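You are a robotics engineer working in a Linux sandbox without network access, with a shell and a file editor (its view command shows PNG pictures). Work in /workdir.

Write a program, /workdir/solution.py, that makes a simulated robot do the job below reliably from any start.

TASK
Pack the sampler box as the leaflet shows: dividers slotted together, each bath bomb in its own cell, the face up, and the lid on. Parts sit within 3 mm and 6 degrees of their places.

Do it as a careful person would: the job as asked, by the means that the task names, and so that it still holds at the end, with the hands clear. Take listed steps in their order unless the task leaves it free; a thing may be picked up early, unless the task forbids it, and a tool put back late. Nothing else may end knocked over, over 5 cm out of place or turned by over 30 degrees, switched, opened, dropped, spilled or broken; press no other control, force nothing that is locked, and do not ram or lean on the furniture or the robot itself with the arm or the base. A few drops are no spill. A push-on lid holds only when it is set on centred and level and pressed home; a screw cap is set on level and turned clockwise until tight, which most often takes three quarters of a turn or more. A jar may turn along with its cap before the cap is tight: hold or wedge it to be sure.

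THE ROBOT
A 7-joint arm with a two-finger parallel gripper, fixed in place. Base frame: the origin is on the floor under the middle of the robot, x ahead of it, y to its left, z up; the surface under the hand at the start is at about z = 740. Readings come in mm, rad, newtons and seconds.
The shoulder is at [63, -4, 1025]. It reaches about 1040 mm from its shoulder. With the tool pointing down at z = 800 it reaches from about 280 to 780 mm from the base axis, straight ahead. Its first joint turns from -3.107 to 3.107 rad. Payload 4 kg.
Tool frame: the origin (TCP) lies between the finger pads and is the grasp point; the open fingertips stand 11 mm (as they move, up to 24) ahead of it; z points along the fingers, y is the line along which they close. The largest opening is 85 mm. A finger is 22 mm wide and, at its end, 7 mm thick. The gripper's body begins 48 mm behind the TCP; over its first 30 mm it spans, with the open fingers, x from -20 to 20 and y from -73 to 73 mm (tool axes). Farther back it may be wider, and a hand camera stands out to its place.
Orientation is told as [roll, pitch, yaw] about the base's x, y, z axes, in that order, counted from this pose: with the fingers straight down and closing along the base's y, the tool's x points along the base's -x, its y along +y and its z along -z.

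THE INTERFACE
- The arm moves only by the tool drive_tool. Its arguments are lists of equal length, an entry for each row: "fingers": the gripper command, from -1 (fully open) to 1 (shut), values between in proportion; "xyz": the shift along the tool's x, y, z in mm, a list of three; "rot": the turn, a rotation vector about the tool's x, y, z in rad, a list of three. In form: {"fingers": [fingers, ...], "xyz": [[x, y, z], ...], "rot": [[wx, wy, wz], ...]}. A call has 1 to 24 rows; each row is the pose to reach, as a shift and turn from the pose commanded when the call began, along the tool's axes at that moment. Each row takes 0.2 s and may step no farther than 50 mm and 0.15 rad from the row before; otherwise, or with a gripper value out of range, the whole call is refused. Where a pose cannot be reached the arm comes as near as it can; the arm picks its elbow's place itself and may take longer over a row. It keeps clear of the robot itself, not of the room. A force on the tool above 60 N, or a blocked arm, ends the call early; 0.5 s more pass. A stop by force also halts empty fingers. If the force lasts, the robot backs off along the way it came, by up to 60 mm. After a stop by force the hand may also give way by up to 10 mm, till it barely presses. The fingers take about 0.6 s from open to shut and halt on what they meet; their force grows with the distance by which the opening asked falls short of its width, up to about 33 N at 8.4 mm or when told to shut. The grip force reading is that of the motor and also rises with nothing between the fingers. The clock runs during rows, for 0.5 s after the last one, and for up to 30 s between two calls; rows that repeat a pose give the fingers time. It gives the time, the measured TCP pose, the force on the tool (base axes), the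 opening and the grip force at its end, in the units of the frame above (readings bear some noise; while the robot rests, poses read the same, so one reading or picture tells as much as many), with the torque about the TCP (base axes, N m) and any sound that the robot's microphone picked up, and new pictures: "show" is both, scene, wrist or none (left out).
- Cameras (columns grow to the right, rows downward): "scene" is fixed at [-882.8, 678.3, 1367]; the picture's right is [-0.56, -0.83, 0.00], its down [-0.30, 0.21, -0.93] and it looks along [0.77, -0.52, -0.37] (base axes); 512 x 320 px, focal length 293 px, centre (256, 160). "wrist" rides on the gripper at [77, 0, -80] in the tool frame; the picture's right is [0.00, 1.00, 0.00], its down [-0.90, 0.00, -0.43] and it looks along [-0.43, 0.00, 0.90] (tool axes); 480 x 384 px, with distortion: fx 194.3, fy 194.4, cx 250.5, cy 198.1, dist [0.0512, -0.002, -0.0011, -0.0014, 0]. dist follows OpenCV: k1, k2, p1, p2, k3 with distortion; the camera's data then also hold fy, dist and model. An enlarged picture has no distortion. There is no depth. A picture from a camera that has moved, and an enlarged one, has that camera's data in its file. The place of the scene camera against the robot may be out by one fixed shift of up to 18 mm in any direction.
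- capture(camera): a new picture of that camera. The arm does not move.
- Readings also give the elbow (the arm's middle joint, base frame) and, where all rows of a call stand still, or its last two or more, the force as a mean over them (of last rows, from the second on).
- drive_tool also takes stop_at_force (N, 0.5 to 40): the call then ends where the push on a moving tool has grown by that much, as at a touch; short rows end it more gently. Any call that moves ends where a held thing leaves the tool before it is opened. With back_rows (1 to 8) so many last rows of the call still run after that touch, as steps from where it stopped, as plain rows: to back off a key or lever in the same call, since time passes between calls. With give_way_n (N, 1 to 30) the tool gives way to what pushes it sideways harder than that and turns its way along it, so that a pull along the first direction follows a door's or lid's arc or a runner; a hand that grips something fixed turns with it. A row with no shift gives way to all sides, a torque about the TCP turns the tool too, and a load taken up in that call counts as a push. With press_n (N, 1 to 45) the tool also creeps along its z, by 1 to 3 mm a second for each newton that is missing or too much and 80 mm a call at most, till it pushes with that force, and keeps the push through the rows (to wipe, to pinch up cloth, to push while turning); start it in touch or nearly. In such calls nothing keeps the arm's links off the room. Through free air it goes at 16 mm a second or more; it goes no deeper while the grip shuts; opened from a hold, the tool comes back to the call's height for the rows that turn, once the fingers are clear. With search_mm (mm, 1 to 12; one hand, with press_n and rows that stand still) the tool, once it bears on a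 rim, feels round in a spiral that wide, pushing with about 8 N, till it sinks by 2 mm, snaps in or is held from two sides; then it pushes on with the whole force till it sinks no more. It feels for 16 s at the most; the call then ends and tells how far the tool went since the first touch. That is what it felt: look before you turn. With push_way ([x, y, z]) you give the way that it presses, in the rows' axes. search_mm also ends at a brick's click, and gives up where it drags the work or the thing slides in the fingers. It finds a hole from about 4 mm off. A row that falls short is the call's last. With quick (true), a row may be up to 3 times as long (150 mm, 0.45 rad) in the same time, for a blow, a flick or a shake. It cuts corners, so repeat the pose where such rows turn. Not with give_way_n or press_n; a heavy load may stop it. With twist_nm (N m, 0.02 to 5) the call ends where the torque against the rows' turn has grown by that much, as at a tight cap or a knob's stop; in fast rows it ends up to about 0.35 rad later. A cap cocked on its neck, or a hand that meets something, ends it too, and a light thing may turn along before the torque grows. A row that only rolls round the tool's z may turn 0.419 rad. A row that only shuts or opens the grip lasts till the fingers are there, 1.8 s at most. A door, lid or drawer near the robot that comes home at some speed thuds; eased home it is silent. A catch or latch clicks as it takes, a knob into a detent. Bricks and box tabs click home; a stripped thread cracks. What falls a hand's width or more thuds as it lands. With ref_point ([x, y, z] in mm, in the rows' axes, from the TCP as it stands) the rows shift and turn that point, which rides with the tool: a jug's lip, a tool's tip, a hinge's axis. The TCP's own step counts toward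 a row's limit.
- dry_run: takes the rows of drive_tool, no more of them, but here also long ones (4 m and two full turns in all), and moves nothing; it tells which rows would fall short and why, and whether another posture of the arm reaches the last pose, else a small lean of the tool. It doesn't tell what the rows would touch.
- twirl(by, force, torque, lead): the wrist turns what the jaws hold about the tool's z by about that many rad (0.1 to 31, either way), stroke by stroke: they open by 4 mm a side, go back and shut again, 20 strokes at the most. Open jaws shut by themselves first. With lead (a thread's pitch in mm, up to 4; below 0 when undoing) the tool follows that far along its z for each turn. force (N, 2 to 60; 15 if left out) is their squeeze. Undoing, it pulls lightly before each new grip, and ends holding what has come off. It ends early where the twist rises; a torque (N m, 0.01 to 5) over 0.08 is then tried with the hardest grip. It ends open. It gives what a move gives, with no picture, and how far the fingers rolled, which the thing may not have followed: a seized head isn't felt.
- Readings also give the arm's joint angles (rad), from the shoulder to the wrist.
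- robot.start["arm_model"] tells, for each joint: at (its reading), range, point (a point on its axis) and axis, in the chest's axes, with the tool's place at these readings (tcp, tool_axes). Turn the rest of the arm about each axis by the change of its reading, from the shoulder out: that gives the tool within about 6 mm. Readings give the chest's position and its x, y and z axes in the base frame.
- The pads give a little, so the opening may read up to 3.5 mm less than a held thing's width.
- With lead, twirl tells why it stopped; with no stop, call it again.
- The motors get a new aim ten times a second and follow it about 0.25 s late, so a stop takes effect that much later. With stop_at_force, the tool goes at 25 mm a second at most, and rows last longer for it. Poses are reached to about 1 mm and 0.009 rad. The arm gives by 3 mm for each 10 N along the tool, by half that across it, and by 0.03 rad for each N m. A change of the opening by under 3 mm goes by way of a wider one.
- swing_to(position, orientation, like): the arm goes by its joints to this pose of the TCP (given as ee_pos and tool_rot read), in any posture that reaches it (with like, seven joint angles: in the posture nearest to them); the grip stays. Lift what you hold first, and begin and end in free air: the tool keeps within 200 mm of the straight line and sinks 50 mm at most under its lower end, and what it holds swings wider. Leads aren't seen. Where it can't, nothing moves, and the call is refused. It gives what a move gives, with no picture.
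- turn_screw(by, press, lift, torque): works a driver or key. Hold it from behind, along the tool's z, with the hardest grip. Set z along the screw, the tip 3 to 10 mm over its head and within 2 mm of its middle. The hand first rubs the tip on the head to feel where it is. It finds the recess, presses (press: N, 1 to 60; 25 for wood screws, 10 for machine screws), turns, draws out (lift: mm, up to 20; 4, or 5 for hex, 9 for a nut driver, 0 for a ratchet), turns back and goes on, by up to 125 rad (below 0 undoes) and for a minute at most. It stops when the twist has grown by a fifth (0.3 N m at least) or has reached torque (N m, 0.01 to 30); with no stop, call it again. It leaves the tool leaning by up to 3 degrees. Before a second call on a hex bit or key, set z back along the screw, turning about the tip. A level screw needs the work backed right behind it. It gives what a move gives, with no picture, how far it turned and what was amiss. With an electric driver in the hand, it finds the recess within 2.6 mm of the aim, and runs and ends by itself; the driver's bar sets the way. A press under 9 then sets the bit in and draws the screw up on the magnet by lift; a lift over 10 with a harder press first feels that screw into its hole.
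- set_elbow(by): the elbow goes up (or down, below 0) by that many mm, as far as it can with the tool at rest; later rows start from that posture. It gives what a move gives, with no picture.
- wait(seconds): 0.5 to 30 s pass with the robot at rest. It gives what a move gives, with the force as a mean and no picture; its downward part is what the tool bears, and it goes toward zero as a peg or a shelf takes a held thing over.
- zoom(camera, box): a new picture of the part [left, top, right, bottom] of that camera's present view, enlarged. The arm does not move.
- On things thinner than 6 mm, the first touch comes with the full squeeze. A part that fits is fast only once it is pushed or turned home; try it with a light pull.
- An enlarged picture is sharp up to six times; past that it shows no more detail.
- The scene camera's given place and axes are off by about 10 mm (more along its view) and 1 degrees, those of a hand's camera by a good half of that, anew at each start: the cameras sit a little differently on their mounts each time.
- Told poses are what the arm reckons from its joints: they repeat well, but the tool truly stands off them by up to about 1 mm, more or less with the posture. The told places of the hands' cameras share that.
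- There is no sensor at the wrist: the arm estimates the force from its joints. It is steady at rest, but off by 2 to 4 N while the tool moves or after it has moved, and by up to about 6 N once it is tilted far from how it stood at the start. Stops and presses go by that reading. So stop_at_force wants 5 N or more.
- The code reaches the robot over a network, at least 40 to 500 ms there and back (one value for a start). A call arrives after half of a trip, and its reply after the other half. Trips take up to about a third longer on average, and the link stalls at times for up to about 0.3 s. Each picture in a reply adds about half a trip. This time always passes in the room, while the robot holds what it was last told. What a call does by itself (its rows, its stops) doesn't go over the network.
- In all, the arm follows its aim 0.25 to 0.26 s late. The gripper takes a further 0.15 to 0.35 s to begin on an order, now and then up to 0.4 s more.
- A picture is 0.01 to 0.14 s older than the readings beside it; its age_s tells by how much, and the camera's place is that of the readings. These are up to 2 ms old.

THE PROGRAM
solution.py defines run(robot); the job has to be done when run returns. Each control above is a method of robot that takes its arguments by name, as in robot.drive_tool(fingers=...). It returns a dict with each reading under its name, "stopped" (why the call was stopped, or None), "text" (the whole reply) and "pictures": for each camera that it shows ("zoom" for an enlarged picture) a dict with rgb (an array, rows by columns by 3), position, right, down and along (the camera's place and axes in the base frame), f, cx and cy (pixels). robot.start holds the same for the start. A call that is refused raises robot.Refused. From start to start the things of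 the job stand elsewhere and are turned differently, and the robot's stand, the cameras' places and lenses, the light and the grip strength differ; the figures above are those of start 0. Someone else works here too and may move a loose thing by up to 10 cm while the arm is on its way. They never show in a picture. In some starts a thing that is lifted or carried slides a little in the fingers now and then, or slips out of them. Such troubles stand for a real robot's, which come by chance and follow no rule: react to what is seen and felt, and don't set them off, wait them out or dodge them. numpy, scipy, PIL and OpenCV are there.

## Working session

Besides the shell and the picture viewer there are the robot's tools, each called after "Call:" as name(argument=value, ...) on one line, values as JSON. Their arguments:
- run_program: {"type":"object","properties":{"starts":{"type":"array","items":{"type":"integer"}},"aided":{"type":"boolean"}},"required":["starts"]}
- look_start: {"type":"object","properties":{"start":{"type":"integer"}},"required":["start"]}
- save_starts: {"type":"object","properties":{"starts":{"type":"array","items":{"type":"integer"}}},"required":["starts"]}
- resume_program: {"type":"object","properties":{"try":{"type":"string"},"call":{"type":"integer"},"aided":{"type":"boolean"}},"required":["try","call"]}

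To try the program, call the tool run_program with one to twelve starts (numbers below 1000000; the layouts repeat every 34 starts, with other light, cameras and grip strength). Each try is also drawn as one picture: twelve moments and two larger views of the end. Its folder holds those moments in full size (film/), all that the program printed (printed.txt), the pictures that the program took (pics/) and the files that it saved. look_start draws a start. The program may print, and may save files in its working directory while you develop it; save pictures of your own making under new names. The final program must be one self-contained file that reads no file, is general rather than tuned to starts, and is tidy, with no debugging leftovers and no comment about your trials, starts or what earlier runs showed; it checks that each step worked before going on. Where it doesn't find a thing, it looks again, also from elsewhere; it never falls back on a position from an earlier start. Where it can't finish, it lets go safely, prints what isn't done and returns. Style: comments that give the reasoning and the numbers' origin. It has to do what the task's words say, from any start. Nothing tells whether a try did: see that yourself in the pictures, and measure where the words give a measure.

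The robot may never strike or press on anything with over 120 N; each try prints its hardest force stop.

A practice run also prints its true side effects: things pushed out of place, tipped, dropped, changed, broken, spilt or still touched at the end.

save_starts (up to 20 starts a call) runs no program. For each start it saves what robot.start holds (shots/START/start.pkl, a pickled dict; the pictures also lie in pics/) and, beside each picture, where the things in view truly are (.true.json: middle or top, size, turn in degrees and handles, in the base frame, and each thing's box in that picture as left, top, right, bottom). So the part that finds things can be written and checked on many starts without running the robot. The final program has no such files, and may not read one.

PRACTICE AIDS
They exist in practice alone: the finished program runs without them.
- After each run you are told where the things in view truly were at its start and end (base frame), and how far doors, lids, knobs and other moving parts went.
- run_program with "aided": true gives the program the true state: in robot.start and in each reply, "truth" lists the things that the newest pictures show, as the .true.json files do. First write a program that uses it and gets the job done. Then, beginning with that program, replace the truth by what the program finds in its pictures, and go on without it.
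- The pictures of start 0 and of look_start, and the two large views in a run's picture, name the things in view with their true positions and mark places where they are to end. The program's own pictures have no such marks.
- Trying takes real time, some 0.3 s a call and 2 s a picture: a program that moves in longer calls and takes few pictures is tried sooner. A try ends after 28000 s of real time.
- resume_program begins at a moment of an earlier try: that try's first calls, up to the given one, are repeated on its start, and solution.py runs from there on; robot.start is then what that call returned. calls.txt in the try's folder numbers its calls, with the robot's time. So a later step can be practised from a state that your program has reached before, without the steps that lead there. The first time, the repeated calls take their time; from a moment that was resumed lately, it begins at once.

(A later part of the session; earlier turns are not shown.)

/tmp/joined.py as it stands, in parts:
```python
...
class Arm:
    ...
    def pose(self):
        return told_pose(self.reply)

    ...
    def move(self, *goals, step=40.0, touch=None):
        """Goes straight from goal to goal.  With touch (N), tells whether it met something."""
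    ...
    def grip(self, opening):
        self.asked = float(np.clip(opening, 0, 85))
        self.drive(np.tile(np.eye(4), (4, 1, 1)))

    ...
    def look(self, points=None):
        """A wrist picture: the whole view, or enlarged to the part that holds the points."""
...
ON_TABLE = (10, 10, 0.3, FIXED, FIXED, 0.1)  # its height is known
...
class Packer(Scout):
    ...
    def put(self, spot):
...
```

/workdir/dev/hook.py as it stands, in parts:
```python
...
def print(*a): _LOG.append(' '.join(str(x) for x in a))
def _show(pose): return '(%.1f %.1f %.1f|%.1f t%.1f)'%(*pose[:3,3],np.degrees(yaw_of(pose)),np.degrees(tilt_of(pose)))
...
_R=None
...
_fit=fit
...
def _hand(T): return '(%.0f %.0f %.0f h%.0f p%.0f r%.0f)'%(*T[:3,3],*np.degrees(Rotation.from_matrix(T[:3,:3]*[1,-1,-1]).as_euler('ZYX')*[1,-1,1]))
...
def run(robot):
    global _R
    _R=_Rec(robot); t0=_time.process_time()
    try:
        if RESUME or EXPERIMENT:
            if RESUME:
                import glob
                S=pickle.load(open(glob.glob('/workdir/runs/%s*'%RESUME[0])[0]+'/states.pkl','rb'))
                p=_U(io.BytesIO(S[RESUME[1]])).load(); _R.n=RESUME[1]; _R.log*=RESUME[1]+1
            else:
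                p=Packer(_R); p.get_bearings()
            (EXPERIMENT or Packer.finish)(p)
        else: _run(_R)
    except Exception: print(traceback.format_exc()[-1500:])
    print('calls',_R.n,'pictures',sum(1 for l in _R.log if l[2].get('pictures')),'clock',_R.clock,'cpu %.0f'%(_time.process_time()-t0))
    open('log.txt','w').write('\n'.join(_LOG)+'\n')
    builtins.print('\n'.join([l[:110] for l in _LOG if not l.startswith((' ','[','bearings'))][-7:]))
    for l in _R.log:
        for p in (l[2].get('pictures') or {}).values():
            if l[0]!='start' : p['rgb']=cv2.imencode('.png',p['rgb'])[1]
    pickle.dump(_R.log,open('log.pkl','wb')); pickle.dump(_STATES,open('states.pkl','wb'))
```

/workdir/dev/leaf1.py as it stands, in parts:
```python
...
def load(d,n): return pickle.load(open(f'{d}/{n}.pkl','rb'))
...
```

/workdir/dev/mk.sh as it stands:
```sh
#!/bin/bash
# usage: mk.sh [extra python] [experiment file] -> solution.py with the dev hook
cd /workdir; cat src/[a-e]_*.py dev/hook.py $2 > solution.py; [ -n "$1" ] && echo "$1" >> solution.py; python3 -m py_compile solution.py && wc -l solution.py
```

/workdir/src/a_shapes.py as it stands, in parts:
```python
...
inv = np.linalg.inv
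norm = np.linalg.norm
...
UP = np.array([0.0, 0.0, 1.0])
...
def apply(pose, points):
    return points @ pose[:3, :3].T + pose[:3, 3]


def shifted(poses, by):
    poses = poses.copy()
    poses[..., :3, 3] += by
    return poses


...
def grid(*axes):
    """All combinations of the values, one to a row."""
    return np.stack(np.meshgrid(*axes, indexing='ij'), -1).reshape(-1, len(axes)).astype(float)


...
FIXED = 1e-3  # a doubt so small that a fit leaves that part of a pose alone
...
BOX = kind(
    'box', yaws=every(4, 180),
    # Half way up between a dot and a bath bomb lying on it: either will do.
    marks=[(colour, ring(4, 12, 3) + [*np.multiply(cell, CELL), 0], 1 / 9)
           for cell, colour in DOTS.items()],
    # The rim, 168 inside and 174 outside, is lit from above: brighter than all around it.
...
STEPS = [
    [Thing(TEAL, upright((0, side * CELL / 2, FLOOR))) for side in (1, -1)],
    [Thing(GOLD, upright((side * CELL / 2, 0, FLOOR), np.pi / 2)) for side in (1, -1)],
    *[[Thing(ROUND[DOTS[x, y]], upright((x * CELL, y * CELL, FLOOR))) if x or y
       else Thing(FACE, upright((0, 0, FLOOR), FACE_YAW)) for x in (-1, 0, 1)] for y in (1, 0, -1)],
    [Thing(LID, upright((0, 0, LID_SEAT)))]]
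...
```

Call:
run_program(starts=[0,1,2,3,4,6,7,8], aided=true)

```text
start 0: the program ran to its end; ended at 362 s after 186 calls; force stops 0; side effects: none; picture: runs/021_start0/film.png
truly, at the start (base frame, mm): sampler box middle [495.0, 247.0, 763.0], turned -1.0 degrees; card divider middle [584.0, -64.0, 758.0], turned -46.0 degrees; card divider middle [608.0, -41.0, 758.0], turned -46.0 degrees; card divider middle [632.0, -18.0, 758.0], turned -46.0 degrees; card divider middle [655.0, 5.0, 758.0], turned -46.0 degrees; mini bath bomb middle [107.0, 500.0, 758.0], turned -79.0 degrees; mini bath bomb middle [237.0, 346.0, 762.0], turned -17.0 degrees; mini bath bomb middle [359.0, 479.0, 762.0], turned 35.0 degrees; mini bath bomb middle [368.0, 124.0, 758.0], turned 49.0 degrees; mini face bath bomb middle [378.0, 657.0, 751.0], turned -132.0 degrees; mini bath bomb middle [122.0, 312.0, 758.0], turned -73.0 degrees; mini bath bomb middle [322.0, 175.0, 758.0], turned -37.0 degrees; mini bath bomb middle [279.0, 287.0, 762.0], turned -164.0 degrees; mini bath bomb middle [148.0, 409.0, 762.0], turned 75.0 degrees; sampler lid middle [744.0, 90.0, 765.0], turned -46.0 degrees; bath bomb pan middle [296.0, 416.0, 745.0], turned -45.0 degrees
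truly, at the end (base frame, mm): sampler box middle [493.0, 252.0, 763.0], turned -2.0 degrees; card divider middle [494.0, 281.0, 758.0], turned -2.0 degrees; card divider middle [492.0, 224.0, 758.0], turned -2.0 degrees; card divider middle [465.0, 253.0, 758.0], turned 88.0 degrees; card divider middle [521.0, 252.0, 758.0], turned 88.0 degrees; mini bath bomb middle [442.0, 313.0, 760.0], turned -101.0 degrees; mini bath bomb middle [237.0, 346.0, 762.0], turned -17.0 degrees; mini bath bomb middle [359.0, 479.0, 762.0], turned 35.0 degrees; mini bath bomb middle [368.0, 124.0, 758.0], turned 49.0 degrees; mini face bath bomb middle [378.0, 657.0, 751.0], turned -132.0 degrees; mini bath bomb middle [122.0, 312.0, 758.0], turned -73.0 degrees; mini bath bomb middle [322.0, 175.0, 758.0], turned -37.0 degrees; mini bath bomb middle [279.0, 287.0, 762.0], turned -164.0 degrees; mini bath bomb middle [148.0, 409.0, 762.0], turned 75.0 degrees; sampler lid middle [743.0, 88.0, 765.0], turned -46.0 degrees; bath bomb pan middle [296.0, 416.0, 745.0], turned -45.0 degrees
pink bath bomb: it is no longer where it was seen
pink bath bomb: it is no longer where it was seen
pink bath bomb: it lies 4.4 mm off its place
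pink bath bomb: the hand finds no room for it
pink bath bomb: the hand finds no room for it
Not done: pink bath bomb, blue bath bomb, green bath bomb, purple bath bomb, face bath bomb, purple bath bomb,
calls 186 pictures 58 clock 361.5 cpu 40

start 1: the program ran to its end; ended at 345 s after 175 calls; force stops 0; side effects: none; picture: runs/021_start1/film.png
truly, at the start (base frame, mm): sampler box middle [548.0, 206.0, 763.0], turned 112.0 degrees; card divider middle [663.0, -66.0, 758.0], turned -45.0 degrees; card divider middle [686.0, -42.0, 758.0], turned -45.0 degrees; card divider middle [709.0, -19.0, 758.0], turned -45.0 degrees; card divider middle [733.0, 4.0, 758.0], turned -45.0 degrees; mini bath bomb middle [472.0, 438.0, 762.0], turned 122.0 degrees; mini bath bomb middle [238.0, 546.0, 758.0], turned -61.0 degrees; mini bath bomb middle [373.0, 402.0, 762.0], turned 54.0 degrees; mini bath bomb middle [368.0, 171.0, 758.0], turned -129.0 degrees; mini face bath bomb middle [438.0, 515.0, 755.0], turned -17.0 degrees; mini bath bomb middle [407.0, 327.0, 762.0], turned 104.0 degrees; mini bath bomb middle [140.0, 483.0, 758.0], turned 144.0 degrees; mini bath bomb middle [673.0, 309.0, 758.0], turned -153.0 degrees; mini bath bomb middle [432.0, 639.0, 758.0], turned 137.0 degrees; sampler lid middle [820.0, 91.0, 765.0], turned -45.0 degrees
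truly, at the end (base frame, mm): sampler box middle [551.0, 207.0, 763.0], turned 113.0 degrees; card divider middle [525.0, 196.0, 758.0], turned 113.0 degrees; card divider middle [577.0, 218.0, 758.0], turned -67.0 degrees; card divider middle [540.0, 234.0, 758.0], turned 23.0 degrees; card divider middle [562.0, 181.0, 758.0], turned 23.0 degrees; mini bath bomb middle [472.0, 438.0, 762.0], turned 122.0 degrees; mini bath bomb middle [238.0, 546.0, 758.0], turned -61.0 degrees; mini bath bomb middle [373.0, 402.0, 762.0], turned 54.0 degrees; mini bath bomb middle [368.0, 171.0, 758.0], turned -129.0 degrees; mini face bath bomb middle [438.0, 515.0, 755.0], turned -17.0 degrees; mini bath bomb middle [407.0, 327.0, 762.0], turned 104.0 degrees; mini bath bomb middle [474.0, 238.0, 762.0], turned 138.0 degrees; mini bath bomb middle [673.0, 309.0, 758.0], turned -153.0 degrees; mini bath bomb middle [432.0, 639.0, 758.0], turned 137.0 degrees; sampler lid middle [830.0, 65.0, 765.0], turned -45.0 degrees; bath bomb pan middle [367.0, 416.0, 745.0], turned -45.0 degrees
green bath bomb: the hand finds no room for it
green bath bomb: the hand finds no room for it
green bath bomb: the hand finds no room for it
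green bath bomb: the hand finds no room for it
green bath bomb: the hand finds no room for it
Not done: pink bath bomb, blue bath bomb, green bath bomb, purple bath bomb, face bath bomb, purple bath bomb,
calls 175 pictures 52 clock 344.7 cpu 41

start 2: the program ran to its end; ended at 633 s after 277 calls; force stops 0; side effects: none; picture: runs/021_start2/film.png
truly, at the start (base frame, mm): sampler box middle [588.0, 300.0, 763.0], turned 140.0 degrees; card divider middle [617.0, -35.0, 758.0], turned -47.0 degrees; card divider middle [641.0, -12.0, 758.0], turned -47.0 degrees; card divider middle [665.0, 10.0, 758.0], turned -47.0 degrees; card divider middle [689.0, 33.0, 758.0], turned -47.0 degrees; mini bath bomb middle [547.0, 594.0, 758.0], turned 156.0 degrees; mini bath bomb middle [454.0, 477.0, 762.0], turned -131.0 degrees; mini face bath bomb middle [264.0, 525.0, 755.0], turned -104.0 degrees; mini bath bomb middle [108.0, 441.0, 758.0], turned -101.0 degrees; mini bath bomb middle [346.0, 463.0, 762.0], turned 64.0 degrees; mini bath bomb middle [397.0, 404.0, 762.0], turned -157.0 degrees; mini bath bomb middle [360.0, 256.0, 758.0], turned 64.0 degrees; sampler lid middle [778.0, 117.0, 765.0], turned -47.0 degrees; bath bomb pan middle [332.0, 452.0, 745.0], turned -45.0 degrees
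truly, at the end (base frame, mm): sampler box middle [590.0, 303.0, 763.0], turned 139.0 degrees; sampler lid middle [590.0, 302.0, 789.0], turned -42.0 degrees; bath bomb pan middle [332.0, 452.0, 745.0], turned -45.0 degrees; sampler leaflet middle [818.0, 419.0, 873.0], turned -48.0 degrees; divider pan middle [724.0, 67.0, 747.0], turned -47.0 degrees
blue bath bomb: it slipped out of the fingers
The box is packed.
calls 277 pictures 72 clock 632.5 cpu 41

start 3: the program ran to its end; ended at 811 s after 375 calls; force stops 0; side effects: sampler lid is still touched; picture: runs/021_start3/film.png
truly, at the start (base frame, mm): sampler box middle [442.0, 326.0, 763.0], turned -70.0 degrees; card divider middle [500.0, 13.0, 758.0], turned -50.0 degrees; card divider middle [525.0, 34.0, 758.0], turned -50.0 degrees; card divider middle [550.0, 56.0, 758.0], turned -50.0 degrees; card divider middle [575.0, 77.0, 758.0], turned -50.0 degrees; mini bath bomb middle [337.0, 194.0, 758.0], turned -45.0 degrees; mini bath bomb middle [238.0, 513.0, 762.0], turned 27.0 degrees; mini bath bomb middle [139.0, 332.0, 758.0], turned -22.0 degrees; mini bath bomb middle [167.0, 552.0, 762.0], turned -126.0 degrees; mini face bath bomb middle [255.0, 624.0, 755.0], turned 57.0 degrees; mini bath bomb middle [138.0, 642.0, 758.0], turned 134.0 degrees; mini bath bomb middle [287.0, 255.0, 758.0], turned -170.0 degrees; mini bath bomb middle [180.0, 466.0, 762.0], turned 76.0 degrees; mini bath bomb middle [84.0, 394.0, 758.0], turned 92.0 degrees; sampler lid middle [669.0, 156.0, 765.0], turned -50.0 degrees; bath bomb pan middle [226.0, 487.0, 745.0], turned -45.0 degrees
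truly, at the end (base frame, mm): sampler box middle [483.0, 380.0, 763.0], turned -67.0 degrees; sampler lid middle [482.0, 380.0, 809.0], turned 23.0 degrees; sampler leaflet middle [702.0, 459.0, 873.0], turned -47.0 degrees; bath bomb pan middle [226.0, 487.0, 745.0], turned -45.0 degrees; divider pan middle [613.0, 109.0, 747.0], turned -50.0 degrees
lid: the arm fell short of a pose
lid: the arm fell short of a pose
lid: the arm fell short of a pose
lid: the arm fell short of a pose
lid: the arm fell short of a pose
Not done: lid
calls 375 pictures 94 clock 810.9 cpu 46

start 4: the program ran to its end; ended at 419 s after 199 calls; force stops 0; side effects: none; picture: runs/021_start4/film.png
truly, at the start (base frame, mm): sampler box middle [665.0, 374.0, 763.0], turned -121.0 degrees; card divider middle [698.0, 29.0, 758.0], turned -42.0 degrees; card divider middle [720.0, 53.0, 758.0], turned -42.0 degrees; card divider middle [742.0, 78.0, 758.0], turned -42.0 degrees; card divider middle [764.0, 102.0, 758.0], turned -42.0 degrees; mini bath bomb middle [578.0, 163.0, 758.0], turned 129.0 degrees; mini bath bomb middle [376.0, 310.0, 758.0], turned -86.0 degrees; mini bath bomb middle [518.0, 724.0, 758.0], turned -154.0 degrees; mini bath bomb middle [184.0, 548.0, 758.0], turned 26.0 degrees; mini face bath bomb middle [487.0, 571.0, 755.0], turned -161.0 degrees; mini bath bomb middle [431.0, 531.0, 762.0], turned 120.0 degrees; mini bath bomb middle [411.0, 405.0, 762.0], turned 107.0 degrees; mini bath bomb middle [460.0, 324.0, 758.0], turned -141.0 degrees; mini bath bomb middle [500.0, 256.0, 758.0], turned -44.0 degrees; sampler lid middle [847.0, 194.0, 765.0], turned -42.0 degrees; bath bomb pan middle [402.0, 523.0, 745.0],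 turned -45.0 degrees
truly, at the end (base frame, mm): sampler box middle [663.0, 377.0, 763.0], turned -122.0 degrees; card divider middle [639.0, 393.0, 758.0], turned 58.0 degrees; card divider middle [687.0, 363.0, 758.0], turned 58.0 degrees; card divider middle [678.0, 402.0, 758.0], turned -32.0 degrees; card divider middle [648.0, 354.0, 758.0], turned -32.0 degrees; mini bath bomb middle [578.0, 163.0, 758.0], turned 129.0 degrees; mini bath bomb middle [376.0, 310.0, 758.0], turned -86.0 degrees; mini bath bomb middle [518.0, 724.0, 758.0], turned -154.0 degrees; mini bath bomb middle [184.0, 548.0, 758.0], turned 26.0 degrees; mini face bath bomb middle [487.0, 571.0, 755.0], turned -161.0 degrees; mini bath bomb middle [431.0, 531.0, 762.0], turned 120.0 degrees; mini bath bomb middle [644.0, 458.0, 762.0], turned 71.0 degrees; mini bath bomb middle [615.0, 406.0, 762.0], turned 141.0 degrees; mini bath bomb middle [584.0, 360.0, 762.0], turned -62.0 degrees; sampler lid middle [848.0, 195.0, 765.0], turned -42.0 degrees; sampler leaflet middle [843.0, 540.0, 873.0], turned -47.0 degrees
green bath bomb: the hand finds no room for it
green bath bomb: the hand finds no room for it
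green bath bomb: the hand finds no room for it
green bath bomb: the hand finds no room for it
green bath bomb: the hand finds no room for it
Not done: green bath bomb, purple bath bomb, face bath bomb, purple bath bomb, green bath bomb, blue bath bomb
calls 199 pictures 60 clock 418.5 cpu 52

start 6: the program ran to its end; ended at 668 s after 330 calls; force stops 0; side effects: none; picture: runs/021_start6/film.png
truly, at the start (base frame, mm): sampler box middle [562.0, 211.0, 763.0], turned -48.0 degrees; card divider middle [649.0, -63.0, 758.0], turned -44.0 degrees; card divider middle [672.0, -39.0, 758.0], turned -44.0 degrees; card divider middle [695.0, -16.0, 758.0], turned -44.0 degrees; card divider middle [719.0, 8.0, 758.0], turned -44.0 degrees; mini bath bomb middle [689.0, 275.0, 758.0], turned -106.0 degrees; mini bath bomb middle [344.0, 441.0, 762.0], turned 81.0 degrees; mini bath bomb middle [421.0, 486.0, 762.0], turned -118.0 degrees; mini bath bomb middle [474.0, 84.0, 758.0], turned -27.0 degrees; mini face bath bomb middle [580.0, 404.0, 751.0], turned 139.0 degrees; mini bath bomb middle [471.0, 401.0, 762.0], turned 133.0 degrees; mini bath bomb middle [375.0, 197.0, 758.0], turned 22.0 degrees; mini bath bomb middle [394.0, 365.0, 762.0], turned 178.0 degrees; sampler lid middle [805.0, 96.0, 765.0], turned -44.0 degrees; bath bomb pan middle [364.0, 442.0, 745.0], turned -50.0 degrees
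truly, at the end (base frame, mm): sampler box middle [570.0, 215.0, 763.0], turned -50.0 degrees; sampler lid middle [569.0, 215.0, 789.0], turned -50.0 degrees; bath bomb pan middle [364.0, 442.0, 745.0], turned -50.0 degrees; divider pan middle [754.0, 44.0, 747.0], turned -44.0 degrees; sampler leaflet middle [783.0, 429.0, 873.0], turned -42.0 degrees; hexagon mould plunger middle [520.0, 417.0, 546.0], turned -25.0 degrees
gold divider: the fingers met something on the way to it
gold divider: the fingers met something on the way to it
gold divider: the fingers met something on the way to it
The box is packed.
calls 330 pictures 97 clock 667.8 cpu 51

start 7: the program ran to its end; ended at 681 s after 336 calls; force stops 0; side effects: none; picture: runs/021_start7/film.png
truly, at the start (base frame, mm): sampler box middle [609.0, 346.0, 763.0], turned -170.0 degrees; card divider middle [658.0, 3.0, 758.0], turned -46.0 degrees; card divider middle [682.0, 26.0, 758.0], turned -46.0 degrees; card divider middle [705.0, 49.0, 758.0], turned -46.0 degrees; card divider middle [729.0, 72.0, 758.0], turned -46.0 degrees; mini bath bomb middle [245.0, 468.0, 762.0], turned -43.0 degrees; mini bath bomb middle [319.0, 532.0, 762.0], turned 114.0 degrees; mini bath bomb middle [378.0, 573.0, 762.0], turned 169.0 degrees; mini bath bomb middle [472.0, 611.0, 758.0], turned -174.0 degrees; mini face bath bomb middle [345.0, 358.0, 755.0], turned 71.0 degrees; mini bath bomb middle [325.0, 281.0, 758.0], turned 31.0 degrees; mini bath bomb middle [489.0, 233.0, 758.0], turned -112.0 degrees; mini bath bomb middle [414.0, 516.0, 762.0], turned -153.0 degrees; mini bath bomb middle [245.0, 659.0, 758.0], turned -35.0 degrees; sampler lid middle [817.0, 157.0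, 765.0], turned -46.0 degrees; divider pan middle [763.0, 105.0, 747.0], turned -46.0 degrees
truly, at the end (base frame, mm): sampler box middle [604.0, 351.0, 763.0], turned -173.0 degrees; card divider middle [600.0, 379.0, 758.0], turned 7.0 degrees; card divider middle [608.0, 322.0, 758.0], turned 7.0 degrees; card divider middle [632.0, 354.0, 758.0], turned 99.0 degrees; card divider middle [576.0, 348.0, 758.0], turned 98.0 degrees; mini bath bomb middle [542.0, 399.0, 762.0], turned -82.0 degrees; mini bath bomb middle [622.0, 290.0, 762.0], turned -59.0 degrees; mini bath bomb middle [554.0, 288.0, 762.0], turned 158.0 degrees; mini bath bomb middle [661.0, 357.0, 762.0], turned 135.0 degrees; mini face bath bomb middle [604.0, 353.0, 755.0], turned 127.0 degrees; mini bath bomb middle [548.0, 345.0, 762.0], turned -8.0 degrees; mini bath bomb middle [653.0, 415.0, 762.0], turned -91.0 degrees; mini bath bomb middle [597.0, 406.0, 762.0], turned -117.0 degrees; mini bath bomb middle [667.0, 301.0, 762.0], turned -58.0 degrees; sampler lid middle [817.0, 157.0, 765.0], turned -46.0 degrees; divider pan middle [763.0, 105.0, 747.0], turned -46.0 degrees
blue bath bomb: it slipped out of the fingers
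blue bath bomb: it slipped out of the fingers
blue bath bomb: it slipped out of the fingers
blue bath bomb: it slipped out of the fingers
blue bath bomb: it slipped out of the fingers
Not done: blue bath bomb, lid
calls 336 pictures 91 clock 680.5 cpu 65

start 8: the program ran to its end; ended at 679 s after 365 calls; force stops 0; side effects: none; picture: runs/021_start8/film.png
truly, at the start (base frame, mm): sampler box middle [532.0, 376.0, 763.0], turned -37.0 degrees; card divider middle [593.0, 63.0, 758.0], turned -47.0 degrees; card divider middle [617.0, 85.0, 758.0], turned -47.0 degrees; card divider middle [641.0, 108.0, 758.0], turned -47.0 degrees; card divider middle [665.0, 131.0, 758.0], turned -47.0 degrees; mini bath bomb middle [368.0, 278.0, 758.0], turned -125.0 degrees; mini bath bomb middle [236.0, 583.0, 762.0], turned 36.0 degrees; mini bath bomb middle [147.0, 681.0, 758.0], turned 79.0 degrees; mini bath bomb middle [319.0, 500.0, 762.0], turned -144.0 degrees; mini face bath bomb middle [351.0, 642.0, 755.0], turned -131.0 degrees; mini bath bomb middle [383.0, 762.0, 758.0], turned 118.0 degrees; mini bath bomb middle [282.0, 668.0, 762.0], turned -153.0 degrees; mini bath bomb middle [414.0, 565.0, 762.0], turned -125.0 degrees; mini bath bomb middle [481.0, 535.0, 758.0], turned -115.0 degrees; sampler lid middle [754.0, 215.0, 765.0], turned -47.0 degrees; bath bomb pan middle [296.0, 558.0, 745.0], turned -45.0 degrees
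truly, at the end (base frame, mm): sampler box middle [536.0, 377.0, 763.0], turned -38.0 degrees; sampler lid middle [537.0, 378.0, 789.0], turned -38.0 degrees; divider pan middle [701.0, 165.0, 747.0], turned -46.0 degrees; bath bomb pan middle [296.0, 558.0, 745.0], turned -45.0 degrees; sampler leaflet middle [658.0, 649.0, 873.0], turned -59.0 degrees
lid: the arm fell short of a pose
lid: the arm fell short of a pose
lid: the arm fell short of a pose
lid: the arm fell short of a pose
lid: the arm fell short of a pose
The box is packed.
calls 365 pictures 92 clock 679.1 cpu 53
```

```bash
cd /workdir; cat > dev/s.sh <<'E'
#!/bin/bash
# usage: s.sh RUN_start  : log without fits and routine lines
grep -v " fit \|pressed\|stopped in row.*force on the tool changed" /workdir/runs/$1/log.txt | sed 's/ bath bomb//; s/  */ /g' | cut -c1-${2:-130}
E
chmod +x dev/s.sh; for s in 0 1 4; do echo == $s; dev/s.sh 021_start$s | sed -n '/gold divider$/,$p' | tail -n +5 | uniq; done
```

```text
== 0
 off gold divider [0 0] [-0.1 1. 0.4] err [-1.6 0.1 0.3] yaw 87.0 tilt 0
[107] t=224 PACKED gold divider
 [114] picked pink (108 499 799 h90 p-0 r5) gap 33.6 q3 -0.26
 [115] stopped in row 7: the held thing left the tool; the commande [190.6, 452.8, 847.0] [3.9, -0.3, -0.4] 27.2
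pink: it slipped out of the fingers
pink: it is no longer where it was seen
 [157] picked pink (241 422 795 h60 p0 r5) gap 37.7 q3 0.04
 [161] let go (-51 59 59 h60 p0 r5) part (-56.1 56.6 15.2|-0.3 t0.2) gap 37.7
 box moved [-1.2 1.1] 0.2
 off pink [-1 1] [2.4 3.7 0. ] err [-4.8 -2.3 2.3] yaw -101.0 tilt 122
pink: it lies 4.4 mm off its place
pink: the hand finds no room for it
Not done: pink, blue bath bomb, green bath bomb, purple bath bomb, face bath bomb, purple bath bomb, green bath bomb, blue bath bo
calls 186 pictures 58 clock 361.5 cpu 40
== 1
[110] t=228 PACKED gold divider
 [118] picked green (142 484 798 h75 p-0 r5) gap 35.5 q3 -0.27
 [122] let go (56 55 51 h-45 p-0 r5) part (56.9 56.8 8.3|-120.0 t0.1) gap 35.5
 off green [1 1] [3.2 2.5 0.4] err [3. 0.3 0.2] yaw 138.0 tilt 0
green: it lies 4.1 mm off its place
green: the hand finds no room for it
Not done: pink, blue bath bomb, green bath bomb, purple bath bomb, face bath bomb, purple bath bomb, green bath bomb, blue bath bo
calls 175 pictures 52 clock 344.7 cpu 41
== 4
[103] t=223 PACKED gold divider
 [110] picked pink (501 258 798 h30 p-5 r0) gap 35.1 q3 -0.07
 [114] let go (-56 55 50 h-45 p-5 r0) part (-57.2 58.1 6.5|-75.0 t0.2) gap 35.1
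 off pink [-1 1] [-0.1 1.3 0.7] err [ 1. 0.7 -0.1] yaw -62.0 tilt 0
[119] t=255 PACKED pink
 [126] picked blue (460 325 799 h45 p-0 r0) gap 35.1 q3 -0.13
 [130] let go (-1 56 51 h-90 p0 r-0) part (0.0 56.5 7.9|-135.0 t0.4) gap 35.1
 off blue [0 1] [-0.9 -0.1 1.2] err [ 0.1 1.9 -0.1] yaw 141.0 tilt 0
[135] t=286 PACKED blue
 [142] picked green (410 403 801 h45 p5 r5) gap 33.6 q3 -0.22
 [146] let go (54 56 52 h-44 p5 r5) part (57.0 56.4 6.7|-89.8 t0.1) gap 33.6
 off green [1 1] [2.3 1.9 0.6] err [ 0.4 -1.5 -0.1] yaw 71.0 tilt 0
green: it lies 3.0 mm off its place
green: the hand finds no room for it
Not done: green, purple bath bomb, face bath bomb, purple bath bomb, green bath bomb, blue bath bomb, pink bath bomb, lid
calls 199 pictures 60 clock 418.5 cpu 52
```

```bash
cd /workdir && sed -n '/\[118\] picked/,/lies 4.1/p' runs/021_start1/log.txt | cut -c1-200; python3 dev/ls.py 021_start1 118 128; ls dev; cat dev/lib.py; cat dev/lp.py; cat dev/ls.py
```

```text
  [118] picked green bath bomb (142 484 798 h75 p-0 r5) gap 35.5 q3 -0.27
    [120] measure_held fit green bath bomb (476.3 235.4 808.1|-6.6 t0.1) moved [ 0.5 -0.5 -0. ] share 1.00 err [0.3 0.4 0.1] yaw 137.0 tilt 1
    [120] measure_box fit box (551.5 207.8 739.9|113.4 t0.0) moved [-0.2 -0.  -0.3] share 0.86 err [ 0.5  1.8 -0.1] yaw 113.0 tilt 0
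  [122] let go (56 55 51 h-45 p-0 r5) part (56.9 56.8 8.3|-120.0 t0.1) gap 35.5
    [127] measure_box fit box (551.4 208.5 740.4|113.2 t0.0) moved [ 0.7 -0.2  0.2] share 1.00 err [0.4 1.5 0.4] yaw 113.0 tilt 0
    [127] fault fit green bath bomb (473.5 240.2 744.6|113.2 t0.0) moved [3.2 2.5 0.4] share 0.74 err [-0.5  2.2  0.6] yaw 138.0 tilt 0
  off green bath bomb [1 1] [3.2 2.5 0.4]  err [3.  0.3 0.2] yaw 138.0 tilt 0
green bath bomb: it lies 4.1 mm off its place
118 drive_tool 3 ask 27 [-0.0, -1.4, -14.9]  | 244.2 [141.9, 483.6, 798.2] [-0.091, -0.003, -1.831] F [-1.0, -1.0, -0.2] T [0.09, 0.03, -0.04] gap 35.5 39.5 
119 drive_tool 19 ask 27 [-152.2, 383.0, -87.7]  | 248.6 [478.0, 234.9, 851.2] [-0.089, -0.002, -1.946] F [-2.2, -0.4, -0.2] T [0.01, -0.17, -0.11] gap 35.5 39.4 
120 capture 0   {'camera': 'wrist'} | None None None F None T None gap None None 
121 drive_tool 3 ask 27 [2.0, 3.7, 15.7]  | 250.0 [481.2, 235.7, 835.6] [-0.089, -0.002, -1.946] F [-2.5, -2.4, -0.3] T [0.35, -0.24, 0.02] gap 35.5 39.1 
122 drive_tool 18 ask 27 [0.1, 1.5, 44.4] {'stop_at_force': 8} | 254.2 [478.5, 237.0, 791.6] [-0.089, -0.002, -1.946] F [-1.0, 0.4, 1.5] T [-0.11, -0.09, -0.06] gap 35.5 38.9 
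123 drive_tool 4 ask 40 [0.0, 0.0, 0.0]  | 256.0 [478.6, 237.0, 791.8] [-0.097, 0.002, -1.946] F [-1.0, -0.4, 1.8] T [0.01, -0.06, -0.09] gap 39.4 0.1 
124 drive_tool 4 ask 36 [0.0, 0.0, 0.0]  | 257.4 [478.6, 237.0, 791.8] [-0.097, 0.002, -1.946] F [-0.5, -0.1, 2.4] T [-0.02, -0.03, -0.07] gap 35.9 0.9 
125 drive_tool 6 ask 36 [0.1, -3.4, -34.8]  | 259.2 [479.2, 237.0, 826.8] [-0.096, 0.002, -1.946] F [-0.7, -1.6, 1.2] T [0.22, -0.09, -0.09] gap 35.9 0.0 
126 drive_tool 6 ask 36 [-69.5, 80.1, -64.2]  | 261.1 [532.7, 140.7, 883.3] [0.004, 0.173, -1.833] F [-1.9, -0.1, -0.8] T [-0.03, -0.14, -0.1] gap 35.9 0.1 
127 zoom 0   {'camera': 'wrist', 'box': [16, 0, 472, 365]} | None None None F None T None gap None None 
128 drive_tool 2 ask 36 [0.2, 0.8, 0.4]  | 262.3 [533.8, 141.3, 881.9] [0.004, 0.173, -1.833] F [-0.9, -0.4, 0.9] T [-0.07, 0.02, -0.03] gap 35.9 0.1 
arm0.py
base.py
cal0.py
cal1.py
hook.py
leaf0.py
leaf1.py
lib.py
lp.py
ls.py
mk.sh
mont.py
offline.py
pm.py
s.sh
t0.py
t1.py
t2.py
x1.py
x2.py
import sys,pickle,glob,os,time
src=''.join(open(f).read() for f in sorted(glob.glob('/workdir/src/[a-e]_*.py')))
exec(compile(src,'/tmp/joined.py','exec')); open('/tmp/joined.py','w').write(src)
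def told_hand(last):
    T=frame(last['ee_pos']); T[:3,:3]=Rotation.from_euler('xyz',last['tool_rot']).as_matrix()*[-1,1,-1]; return T
_s=pickle.load(open('/workdir/shots/5/start.pkl','rb')); SEAT=inv(told_hand(_s))@camera_pose(_s['pictures']['wrist'])
def oldpic(eyes,d,n,gap=85):
    v=pickle.load(open(f'/workdir/runs/{d}/{n}.pkl','rb')); p=Picture(eyes,v['pic'],camera_pose(v['pic'])@inv(SEAT),gap); p.truth=v['last'].get('truth',[]); return p
def draw(p,things=(),scale=2,mask=True,edges=True,pts=None):
    im=p.data['rgb'][:,:,::-1].copy()
    if mask: im[p.fingers()]=(im[p.fingers()]*.7+[60,0,0]).astype(np.uint8)
    im=cv2.resize(im,None,fx=scale,fy=scale,interpolation=cv2.INTER_CUBIC)
    def dot(P,c):
        for q in (p.pixels(P)+.5)*scale-.5: cv2.circle(im,tuple(int(round(v*16)) for v in q),16,c,-1,cv2.LINE_AA,4)
    for k,pose in things:
        for e in k.edges: dot(apply(pose,e[1]),(0,0,255))
        if k.hull is not None: dot(outline(p,apply(pose,k.hull))[0],(0,0,255))
        if k is LEAFLET:
            for T,h,r in k.solids: dot(apply(pose@T,grid([-1,-.5,0,.5,1],[-1,1],[-1,1])*h),(255,0,0))
    if pts is not None: dot(pts,(0,255,0))
    return im
def sheet(ims,cols,name='m'):
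    h=max(i.shape[0] for i in ims); w=max(i.shape[1] for i in ims)
    ims=[cv2.copyMakeBorder(i,0,h-i.shape[0],0,w-i.shape[1],0) for i in ims]
    while len(ims)%cols: ims.append(np.zeros_like(ims[0]))
    cv2.imwrite(f'/workdir/pics/{name}.png',np.vstack([np.hstack(ims[i:i+cols]) for i in range(0,len(ims),cols)]))
def show(pose): return '(%.1f %.1f %.1f | %.1f tilt %.1f)'%(*pose[:3,3],np.degrees(yaw_of(pose)),np.degrees(tilt_of(pose)))
def loadlog(d):
    L=pickle.load(open(f'/workdir/runs/{d}/log.pkl','rb'))
    for l in L[1:]:
        for p in (l[2].get('pictures') or {}).values(): p['rgb']=cv2.imdecode(p['rgb'],1)
    return L
def logpic(L,n,eyes):
    last=[l[2] for l in L[:n+1] if 'ee_pos' in l[2]][-1]; r=L[n][2]
    p=Picture(eyes,list(r['pictures'].values())[-1],told_pose(last),last['finger_gap']); p.truth=r.get('truth',[]); return p
import sys,pickle,cv2,numpy as np,glob
d=glob.glob(f'/workdir/runs/{sys.argv[1]}*')[0]; cols=int(sys.argv[2]); sc=float(sys.argv[3]); L=pickle.load(open(d+'/log.pkl','rb')); ims=[]
for n in sys.argv[4:]:
    n=int(n)
    while not L[n][2].get('pictures'): n-=1
    i=cv2.imdecode(list(L[n][2]['pictures'].values())[-1]['rgb'],1)[:,:,::-1].copy(); cv2.putText(i,str(n),(3,14),0,.5,(0,0,255),1); ims.append(i)
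while len(ims)%cols: ims.append(np.zeros_like(ims[0]))
m=np.vstack([np.hstack(ims[i:i+cols]) for i in range(0,len(ims),cols)])
cv2.imwrite('/workdir/pics/m.png',cv2.resize(m,None,fx=sc,fy=sc,interpolation=cv2.INTER_CUBIC if sc>1 else cv2.INTER_AREA))
import sys,pickle,glob,numpy as np
d=sorted(glob.glob(f'/workdir/runs/{sys.argv[1]}*'))[0]; L=pickle.load(open(d+'/log.pkl','rb'))
for n in range(int(sys.argv[2]),min(int(sys.argv[3])+1,len(L))):
    name,kw,r=L[n]
    extra={k:v for k,v in kw.items() if k not in('fingers','xyz','rot')}
    print(n,name,len(kw.get('xyz',[])),'ask %.0f'%((1-kw['fingers'][-1])*42.5) if 'fingers' in kw else '',np.round(kw['xyz'][-1],1).tolist() if 'xyz' in kw else '',extra or '','|',r.get('clock'),r.get('ee_pos'),r.get('tool_rot'),'F',r.get('force'),'T',r.get('torque'),'gap',r.get('finger_gap'),r.get('grip_force'),(r.get('stopped') or '')[:40])
```

```bash
cd /workdir && cat > dev/x3.py <<'E'

def _see(p,spot,tag):
    pic=p.arm.look(apply(p.box.pose@spot.pose,grid([-30,30],[-30,30],[0,40])))
    full=p.arm.look()
    b,sb=_fit([full],BOX,p.box.pose,ON_TABLE,(4,2.5,1.5,1.5))
    q,sq=_fit([pic],spot.kind,b@spot.pose,(5,5,.5,FIXED,FIXED,FIXED),(8,6,4,2.5,1.5))
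    T=[t for t in _R.truth if t['name']=='mini bath bomb']; t=min(T,key=lambda t:norm(np.array(t['centre'])[:2]-q[:2,3]))
    print(tag,'[%d]'%_R.n,'box',_show(b),'%.2f'%sb,'bomb',(inv(b@spot.pose)@q)[:3,3].round(1),'%.2f'%sq,t['centre'],t.get('tilt'),'hand',_hand(inv(b)@p.arm.pose),p.arm.gap,p.arm.reply['force'])
def EXPERIMENT(p):
    spot=STEPS[2][2]
    def let_go(opening):
        arm=p.arm; p.held=None; gap=arm.gap
        _see(p,spot,'at goal')
        arm.grip(gap+4); _see(p,spot,'opened')
        arm.grip(gap+.8); _see(p,spot,'closed')
        arm.move(shifted(arm.pose,8*UP),step=8); _see(p,spot,'up 8')
        arm.move(shifted(arm.pose,27*UP),step=8); _see(p,spot,'up 35')
    p.let_go=let_go
    p.put(spot)
E
sed -i "s#glob.glob('/workdir/runs/%s\*'%RESUME\[0\])\[0\]#sorted(glob.glob('/workdir/runs/%s*'%RESUME[0]))[0]#" dev/hook.py; dev/mk.sh "RESUME=('021_start1',118)" dev/x3.py
```

```text
1575 solution.py
```

Call:
resume_program(try="021_start1", call=118, aided=true)

```text
start 1: the program ran to its end; ended at 244 s after 0 calls; force stops 0; side effects: mini green is still touched; picture: runs/022_start1/film.png
truly, at the start (base frame, mm): sampler box middle [548.0, 206.0, 763.0], turned 112.0 degrees; card divider middle [663.0, -66.0, 758.0], turned -45.0 degrees; card divider middle [686.0, -42.0, 758.0], turned -45.0 degrees; card divider middle [709.0, -19.0, 758.0], turned -45.0 degrees; card divider middle [733.0, 4.0, 758.0], turned -45.0 degrees; mini bath bomb middle [472.0, 438.0, 762.0], turned 122.0 degrees; mini bath bomb middle [238.0, 546.0, 758.0], turned -61.0 degrees; mini bath bomb middle [373.0, 402.0, 762.0], turned 54.0 degrees; mini bath bomb middle [368.0, 171.0, 758.0], turned -129.0 degrees; mini face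 bath bomb middle [438.0, 515.0, 755.0], turned -17.0 degrees; mini bath bomb middle [407.0, 327.0, 762.0], turned 104.0 degrees; mini bath bomb middle [140.0, 483.0, 758.0], turned 144.0 degrees; mini bath bomb middle [673.0, 309.0, 758.0], turned -153.0 degrees; mini bath bomb middle [432.0, 639.0, 758.0], turned 137.0 degrees; sampler lid middle [820.0, 91.0, 765.0], turned -45.0 degrees
truly, at the end (base frame, mm): sampler box middle [551.0, 206.0, 763.0], turned 113.0 degrees; card divider middle [525.0, 195.0, 758.0], turned 113.0 degrees; card divider middle [577.0, 218.0, 758.0], turned -67.0 degrees; card divider middle [540.0, 233.0, 758.0], turned 23.0 degrees; card divider middle [562.0, 180.0, 758.0], turned 23.0 degrees; mini bath bomb middle [238.0, 546.0, 758.0], turned -61.0 degrees; mini bath bomb middle [368.0, 171.0, 758.0], turned -129.0 degrees; mini face bath bomb middle [438.0, 515.0, 755.0], turned -17.0 degrees; mini bath bomb middle [407.0, 327.0, 762.0], turned 104.0 degrees; mini bath bomb middle [140.0, 483.0, 773.0], turned 144.0 degrees; mini bath bomb middle [673.0, 309.0, 758.0], turned -153.0 degrees; mini bath bomb middle [432.0, 639.0, 758.0], turned 137.0 degrees; sampler lid middle [830.0, 65.0, 765.0], turned -45.0 degrees; bath bomb pan middle [367.0, 416.0, 745.0], turned -45.0 degrees; red air hose middle [276.0, 701.0, 751.0]; blue air hose middle [297.0, 729.0, 755.0]
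Traceback (most recent call last):
  File "solution.py", line 1546, in run
    (EXPERIMENT or Packer.finish)(p
calls 118 pictures 0 clock 0 cpu 0
```

```bash
cd /workdir && cat runs/022_start1/log.txt | tail; python3 -c "
import pickle;print(list(pickle.load(open('runs/021_start1/states.pkl','rb'))))"
```

```text
    ~~~~~^^^^^^
  File "solution.py", line 1529, in g
    _save(s); return f(s,*a,**k)
    ~~~~~^^^
  File "solution.py", line 1525, in _save
    b=io.BytesIO(); _P(b).dump(p); _STATES[_R.n]=b.getvalue()
                    ~~~~~~~~~~^^^
AttributeError: Can't get local object 'EXPERIMENT.<locals>.let_go'

calls 118 pictures 0 clock 0 cpu 0
[29, 38, 51, 60, 74, 81, 92, 99, 110, 118, 128, 131, 147, 150, 153, 169, 172]
```

```bash
cd /workdir && sed -i 's/    def let_go(opening):/    def let_go(self,opening):/; s/    p.let_go=let_go/    Packer.let_go=let_go/' dev/x3.py && dev/mk.sh "RESUME=('021_start1',118)" dev/x3.py
```

```text
1575 solution.py
```

Call:
resume_program(try="021_start1", call=118, aided=true)

```text
start 1: the program ran to its end; ended at 262 s after 18 calls; force stops 0; side effects: none; picture: runs/023_start1/film.png
truly, at the start (base frame, mm): sampler box middle [548.0, 206.0, 763.0], turned 112.0 degrees; card divider middle [663.0, -66.0, 758.0], turned -45.0 degrees; card divider middle [686.0, -42.0, 758.0], turned -45.0 degrees; card divider middle [709.0, -19.0, 758.0], turned -45.0 degrees; card divider middle [733.0, 4.0, 758.0], turned -45.0 degrees; mini bath bomb middle [472.0, 438.0, 762.0], turned 122.0 degrees; mini bath bomb middle [238.0, 546.0, 758.0], turned -61.0 degrees; mini bath bomb middle [373.0, 402.0, 762.0], turned 54.0 degrees; mini bath bomb middle [368.0, 171.0, 758.0], turned -129.0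 degrees; mini face bath bomb middle [438.0, 515.0, 755.0], turned -17.0 degrees; mini bath bomb middle [407.0, 327.0, 762.0], turned 104.0 degrees; mini bath bomb middle [140.0, 483.0, 758.0], turned 144.0 degrees; mini bath bomb middle [673.0, 309.0, 758.0], turned -153.0 degrees; mini bath bomb middle [432.0, 639.0, 758.0], turned 137.0 degrees; sampler lid middle [820.0, 91.0, 765.0], turned -45.0 degrees
truly, at the end (base frame, mm): sampler box middle [552.0, 207.0, 763.0], turned 113.0 degrees; card divider middle [525.0, 195.0, 758.0], turned 113.0 degrees; card divider middle [578.0, 218.0, 758.0], turned -67.0 degrees; card divider middle [540.0, 233.0, 758.0], turned 23.0 degrees; card divider middle [563.0, 180.0, 758.0], turned 23.0 degrees; mini bath bomb middle [472.0, 438.0, 762.0], turned 122.0 degrees; mini bath bomb middle [238.0, 546.0, 758.0], turned -61.0 degrees; mini bath bomb middle [373.0, 402.0, 762.0], turned 54.0 degrees; mini bath bomb middle [368.0, 171.0, 758.0], turned -129.0 degrees; mini face bath bomb middle [438.0, 515.0, 755.0], turned -17.0 degrees; mini bath bomb middle [407.0, 327.0, 762.0], turned 104.0 degrees; mini bath bomb middle [475.0, 237.0, 762.0], turned 138.0 degrees; mini bath bomb middle [673.0, 309.0, 758.0], turned -153.0 degrees; mini bath bomb middle [432.0, 639.0, 758.0], turned 137.0 degrees; sampler lid middle [830.0, 65.0, 765.0], turned -45.0 degrees; bath bomb pan middle [367.0, 416.0, 745.0], turned -45.0 degrees
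at goal [124] box (552.1 207.6 740.2|113.3 t0.0) 1.00 bomb [-0.9  1.6  0.1] 0.58 [477.0, 236.0, 766.0] 1 hand 
opened [127] box (552.8 207.9 740.2|113.4 t0.0) 1.00 bomb [1.6 1.6 0.4] 1.00 [475.0, 237.0, 762.0] 0 hand (56 
closed [130] box (552.8 207.9 740.2|113.4 t0.0) 1.00 bomb [1.6 1.7 0.3] 0.94 [475.0, 237.0, 762.0] 0 hand (56 
up 8 [133] box (552.9 208.0 740.2|113.4 t0.0) 1.00 bomb [1.6 1.8 0.4] 0.95 [475.0, 237.0, 762.0] 0 hand (55 56
up 35 [136] box (552.7 208.1 740.1|113.5 t0.0) 1.00 bomb [1.6 1.6 0.5] 0.98 [475.0, 237.0, 762.0] 0 hand (56 5
calls 136 pictures 11 clock 261.5 cpu 0
```

```bash
cd /workdir && cat runs/023_start1/log.txt | cut -c1-200; python3 dev/lp.py 023 3 0.9 123 126 129 132 135 136
```

```text
    [120] measure_held fit green bath bomb (476.8 235.5 808.9|-6.6 t0.3) moved [ 0.4 -0.3 -0.1] share 1.00 err [-0.3  1.5 -0.1] yaw 137.0 tilt 1
    [120] measure_box fit box (551.3 207.9 739.8|113.4 t0.0) moved [-0.   0.1 -0.4] share 0.85 err [ 0.3  1.9 -0.2] yaw 113.0 tilt 0
at goal [124] box (552.1 207.6 740.2|113.3 t0.0) 1.00 bomb [-0.9  1.6  0.1] 0.58 [477.0, 236.0, 766.0] 1 hand (56 56 51 h-45 p-0 r5) 35.5 [-1.6, -0.4, 1.2]
opened [127] box (552.8 207.9 740.2|113.4 t0.0) 1.00 bomb [1.6 1.6 0.4] 1.00 [475.0, 237.0, 762.0] 0 hand (56 56 51 h-45 p-0 r5) 39.4 [-0.4, -0.4, 0.7]
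closed [130] box (552.8 207.9 740.2|113.4 t0.0) 1.00 bomb [1.6 1.7 0.3] 0.94 [475.0, 237.0, 762.0] 0 hand (56 56 51 h-45 p-0 r5) 35.9 [-0.8, -1.7, -0.2]
up 8 [133] box (552.9 208.0 740.2|113.4 t0.0) 1.00 bomb [1.6 1.8 0.4] 0.95 [475.0, 237.0, 762.0] 0 hand (55 56 59 h-45 p-0 r5) 35.9 [-0.6, -0.5, -0.9]
up 35 [136] box (552.7 208.1 740.1|113.5 t0.0) 1.00 bomb [1.6 1.6 0.5] 0.98 [475.0, 237.0, 762.0] 0 hand (56 56 87 h-45 p-0 r5) 35.9 [-0.8, -0.9, -1.0]
calls 136 pictures 11 clock 261.5 cpu 0
```

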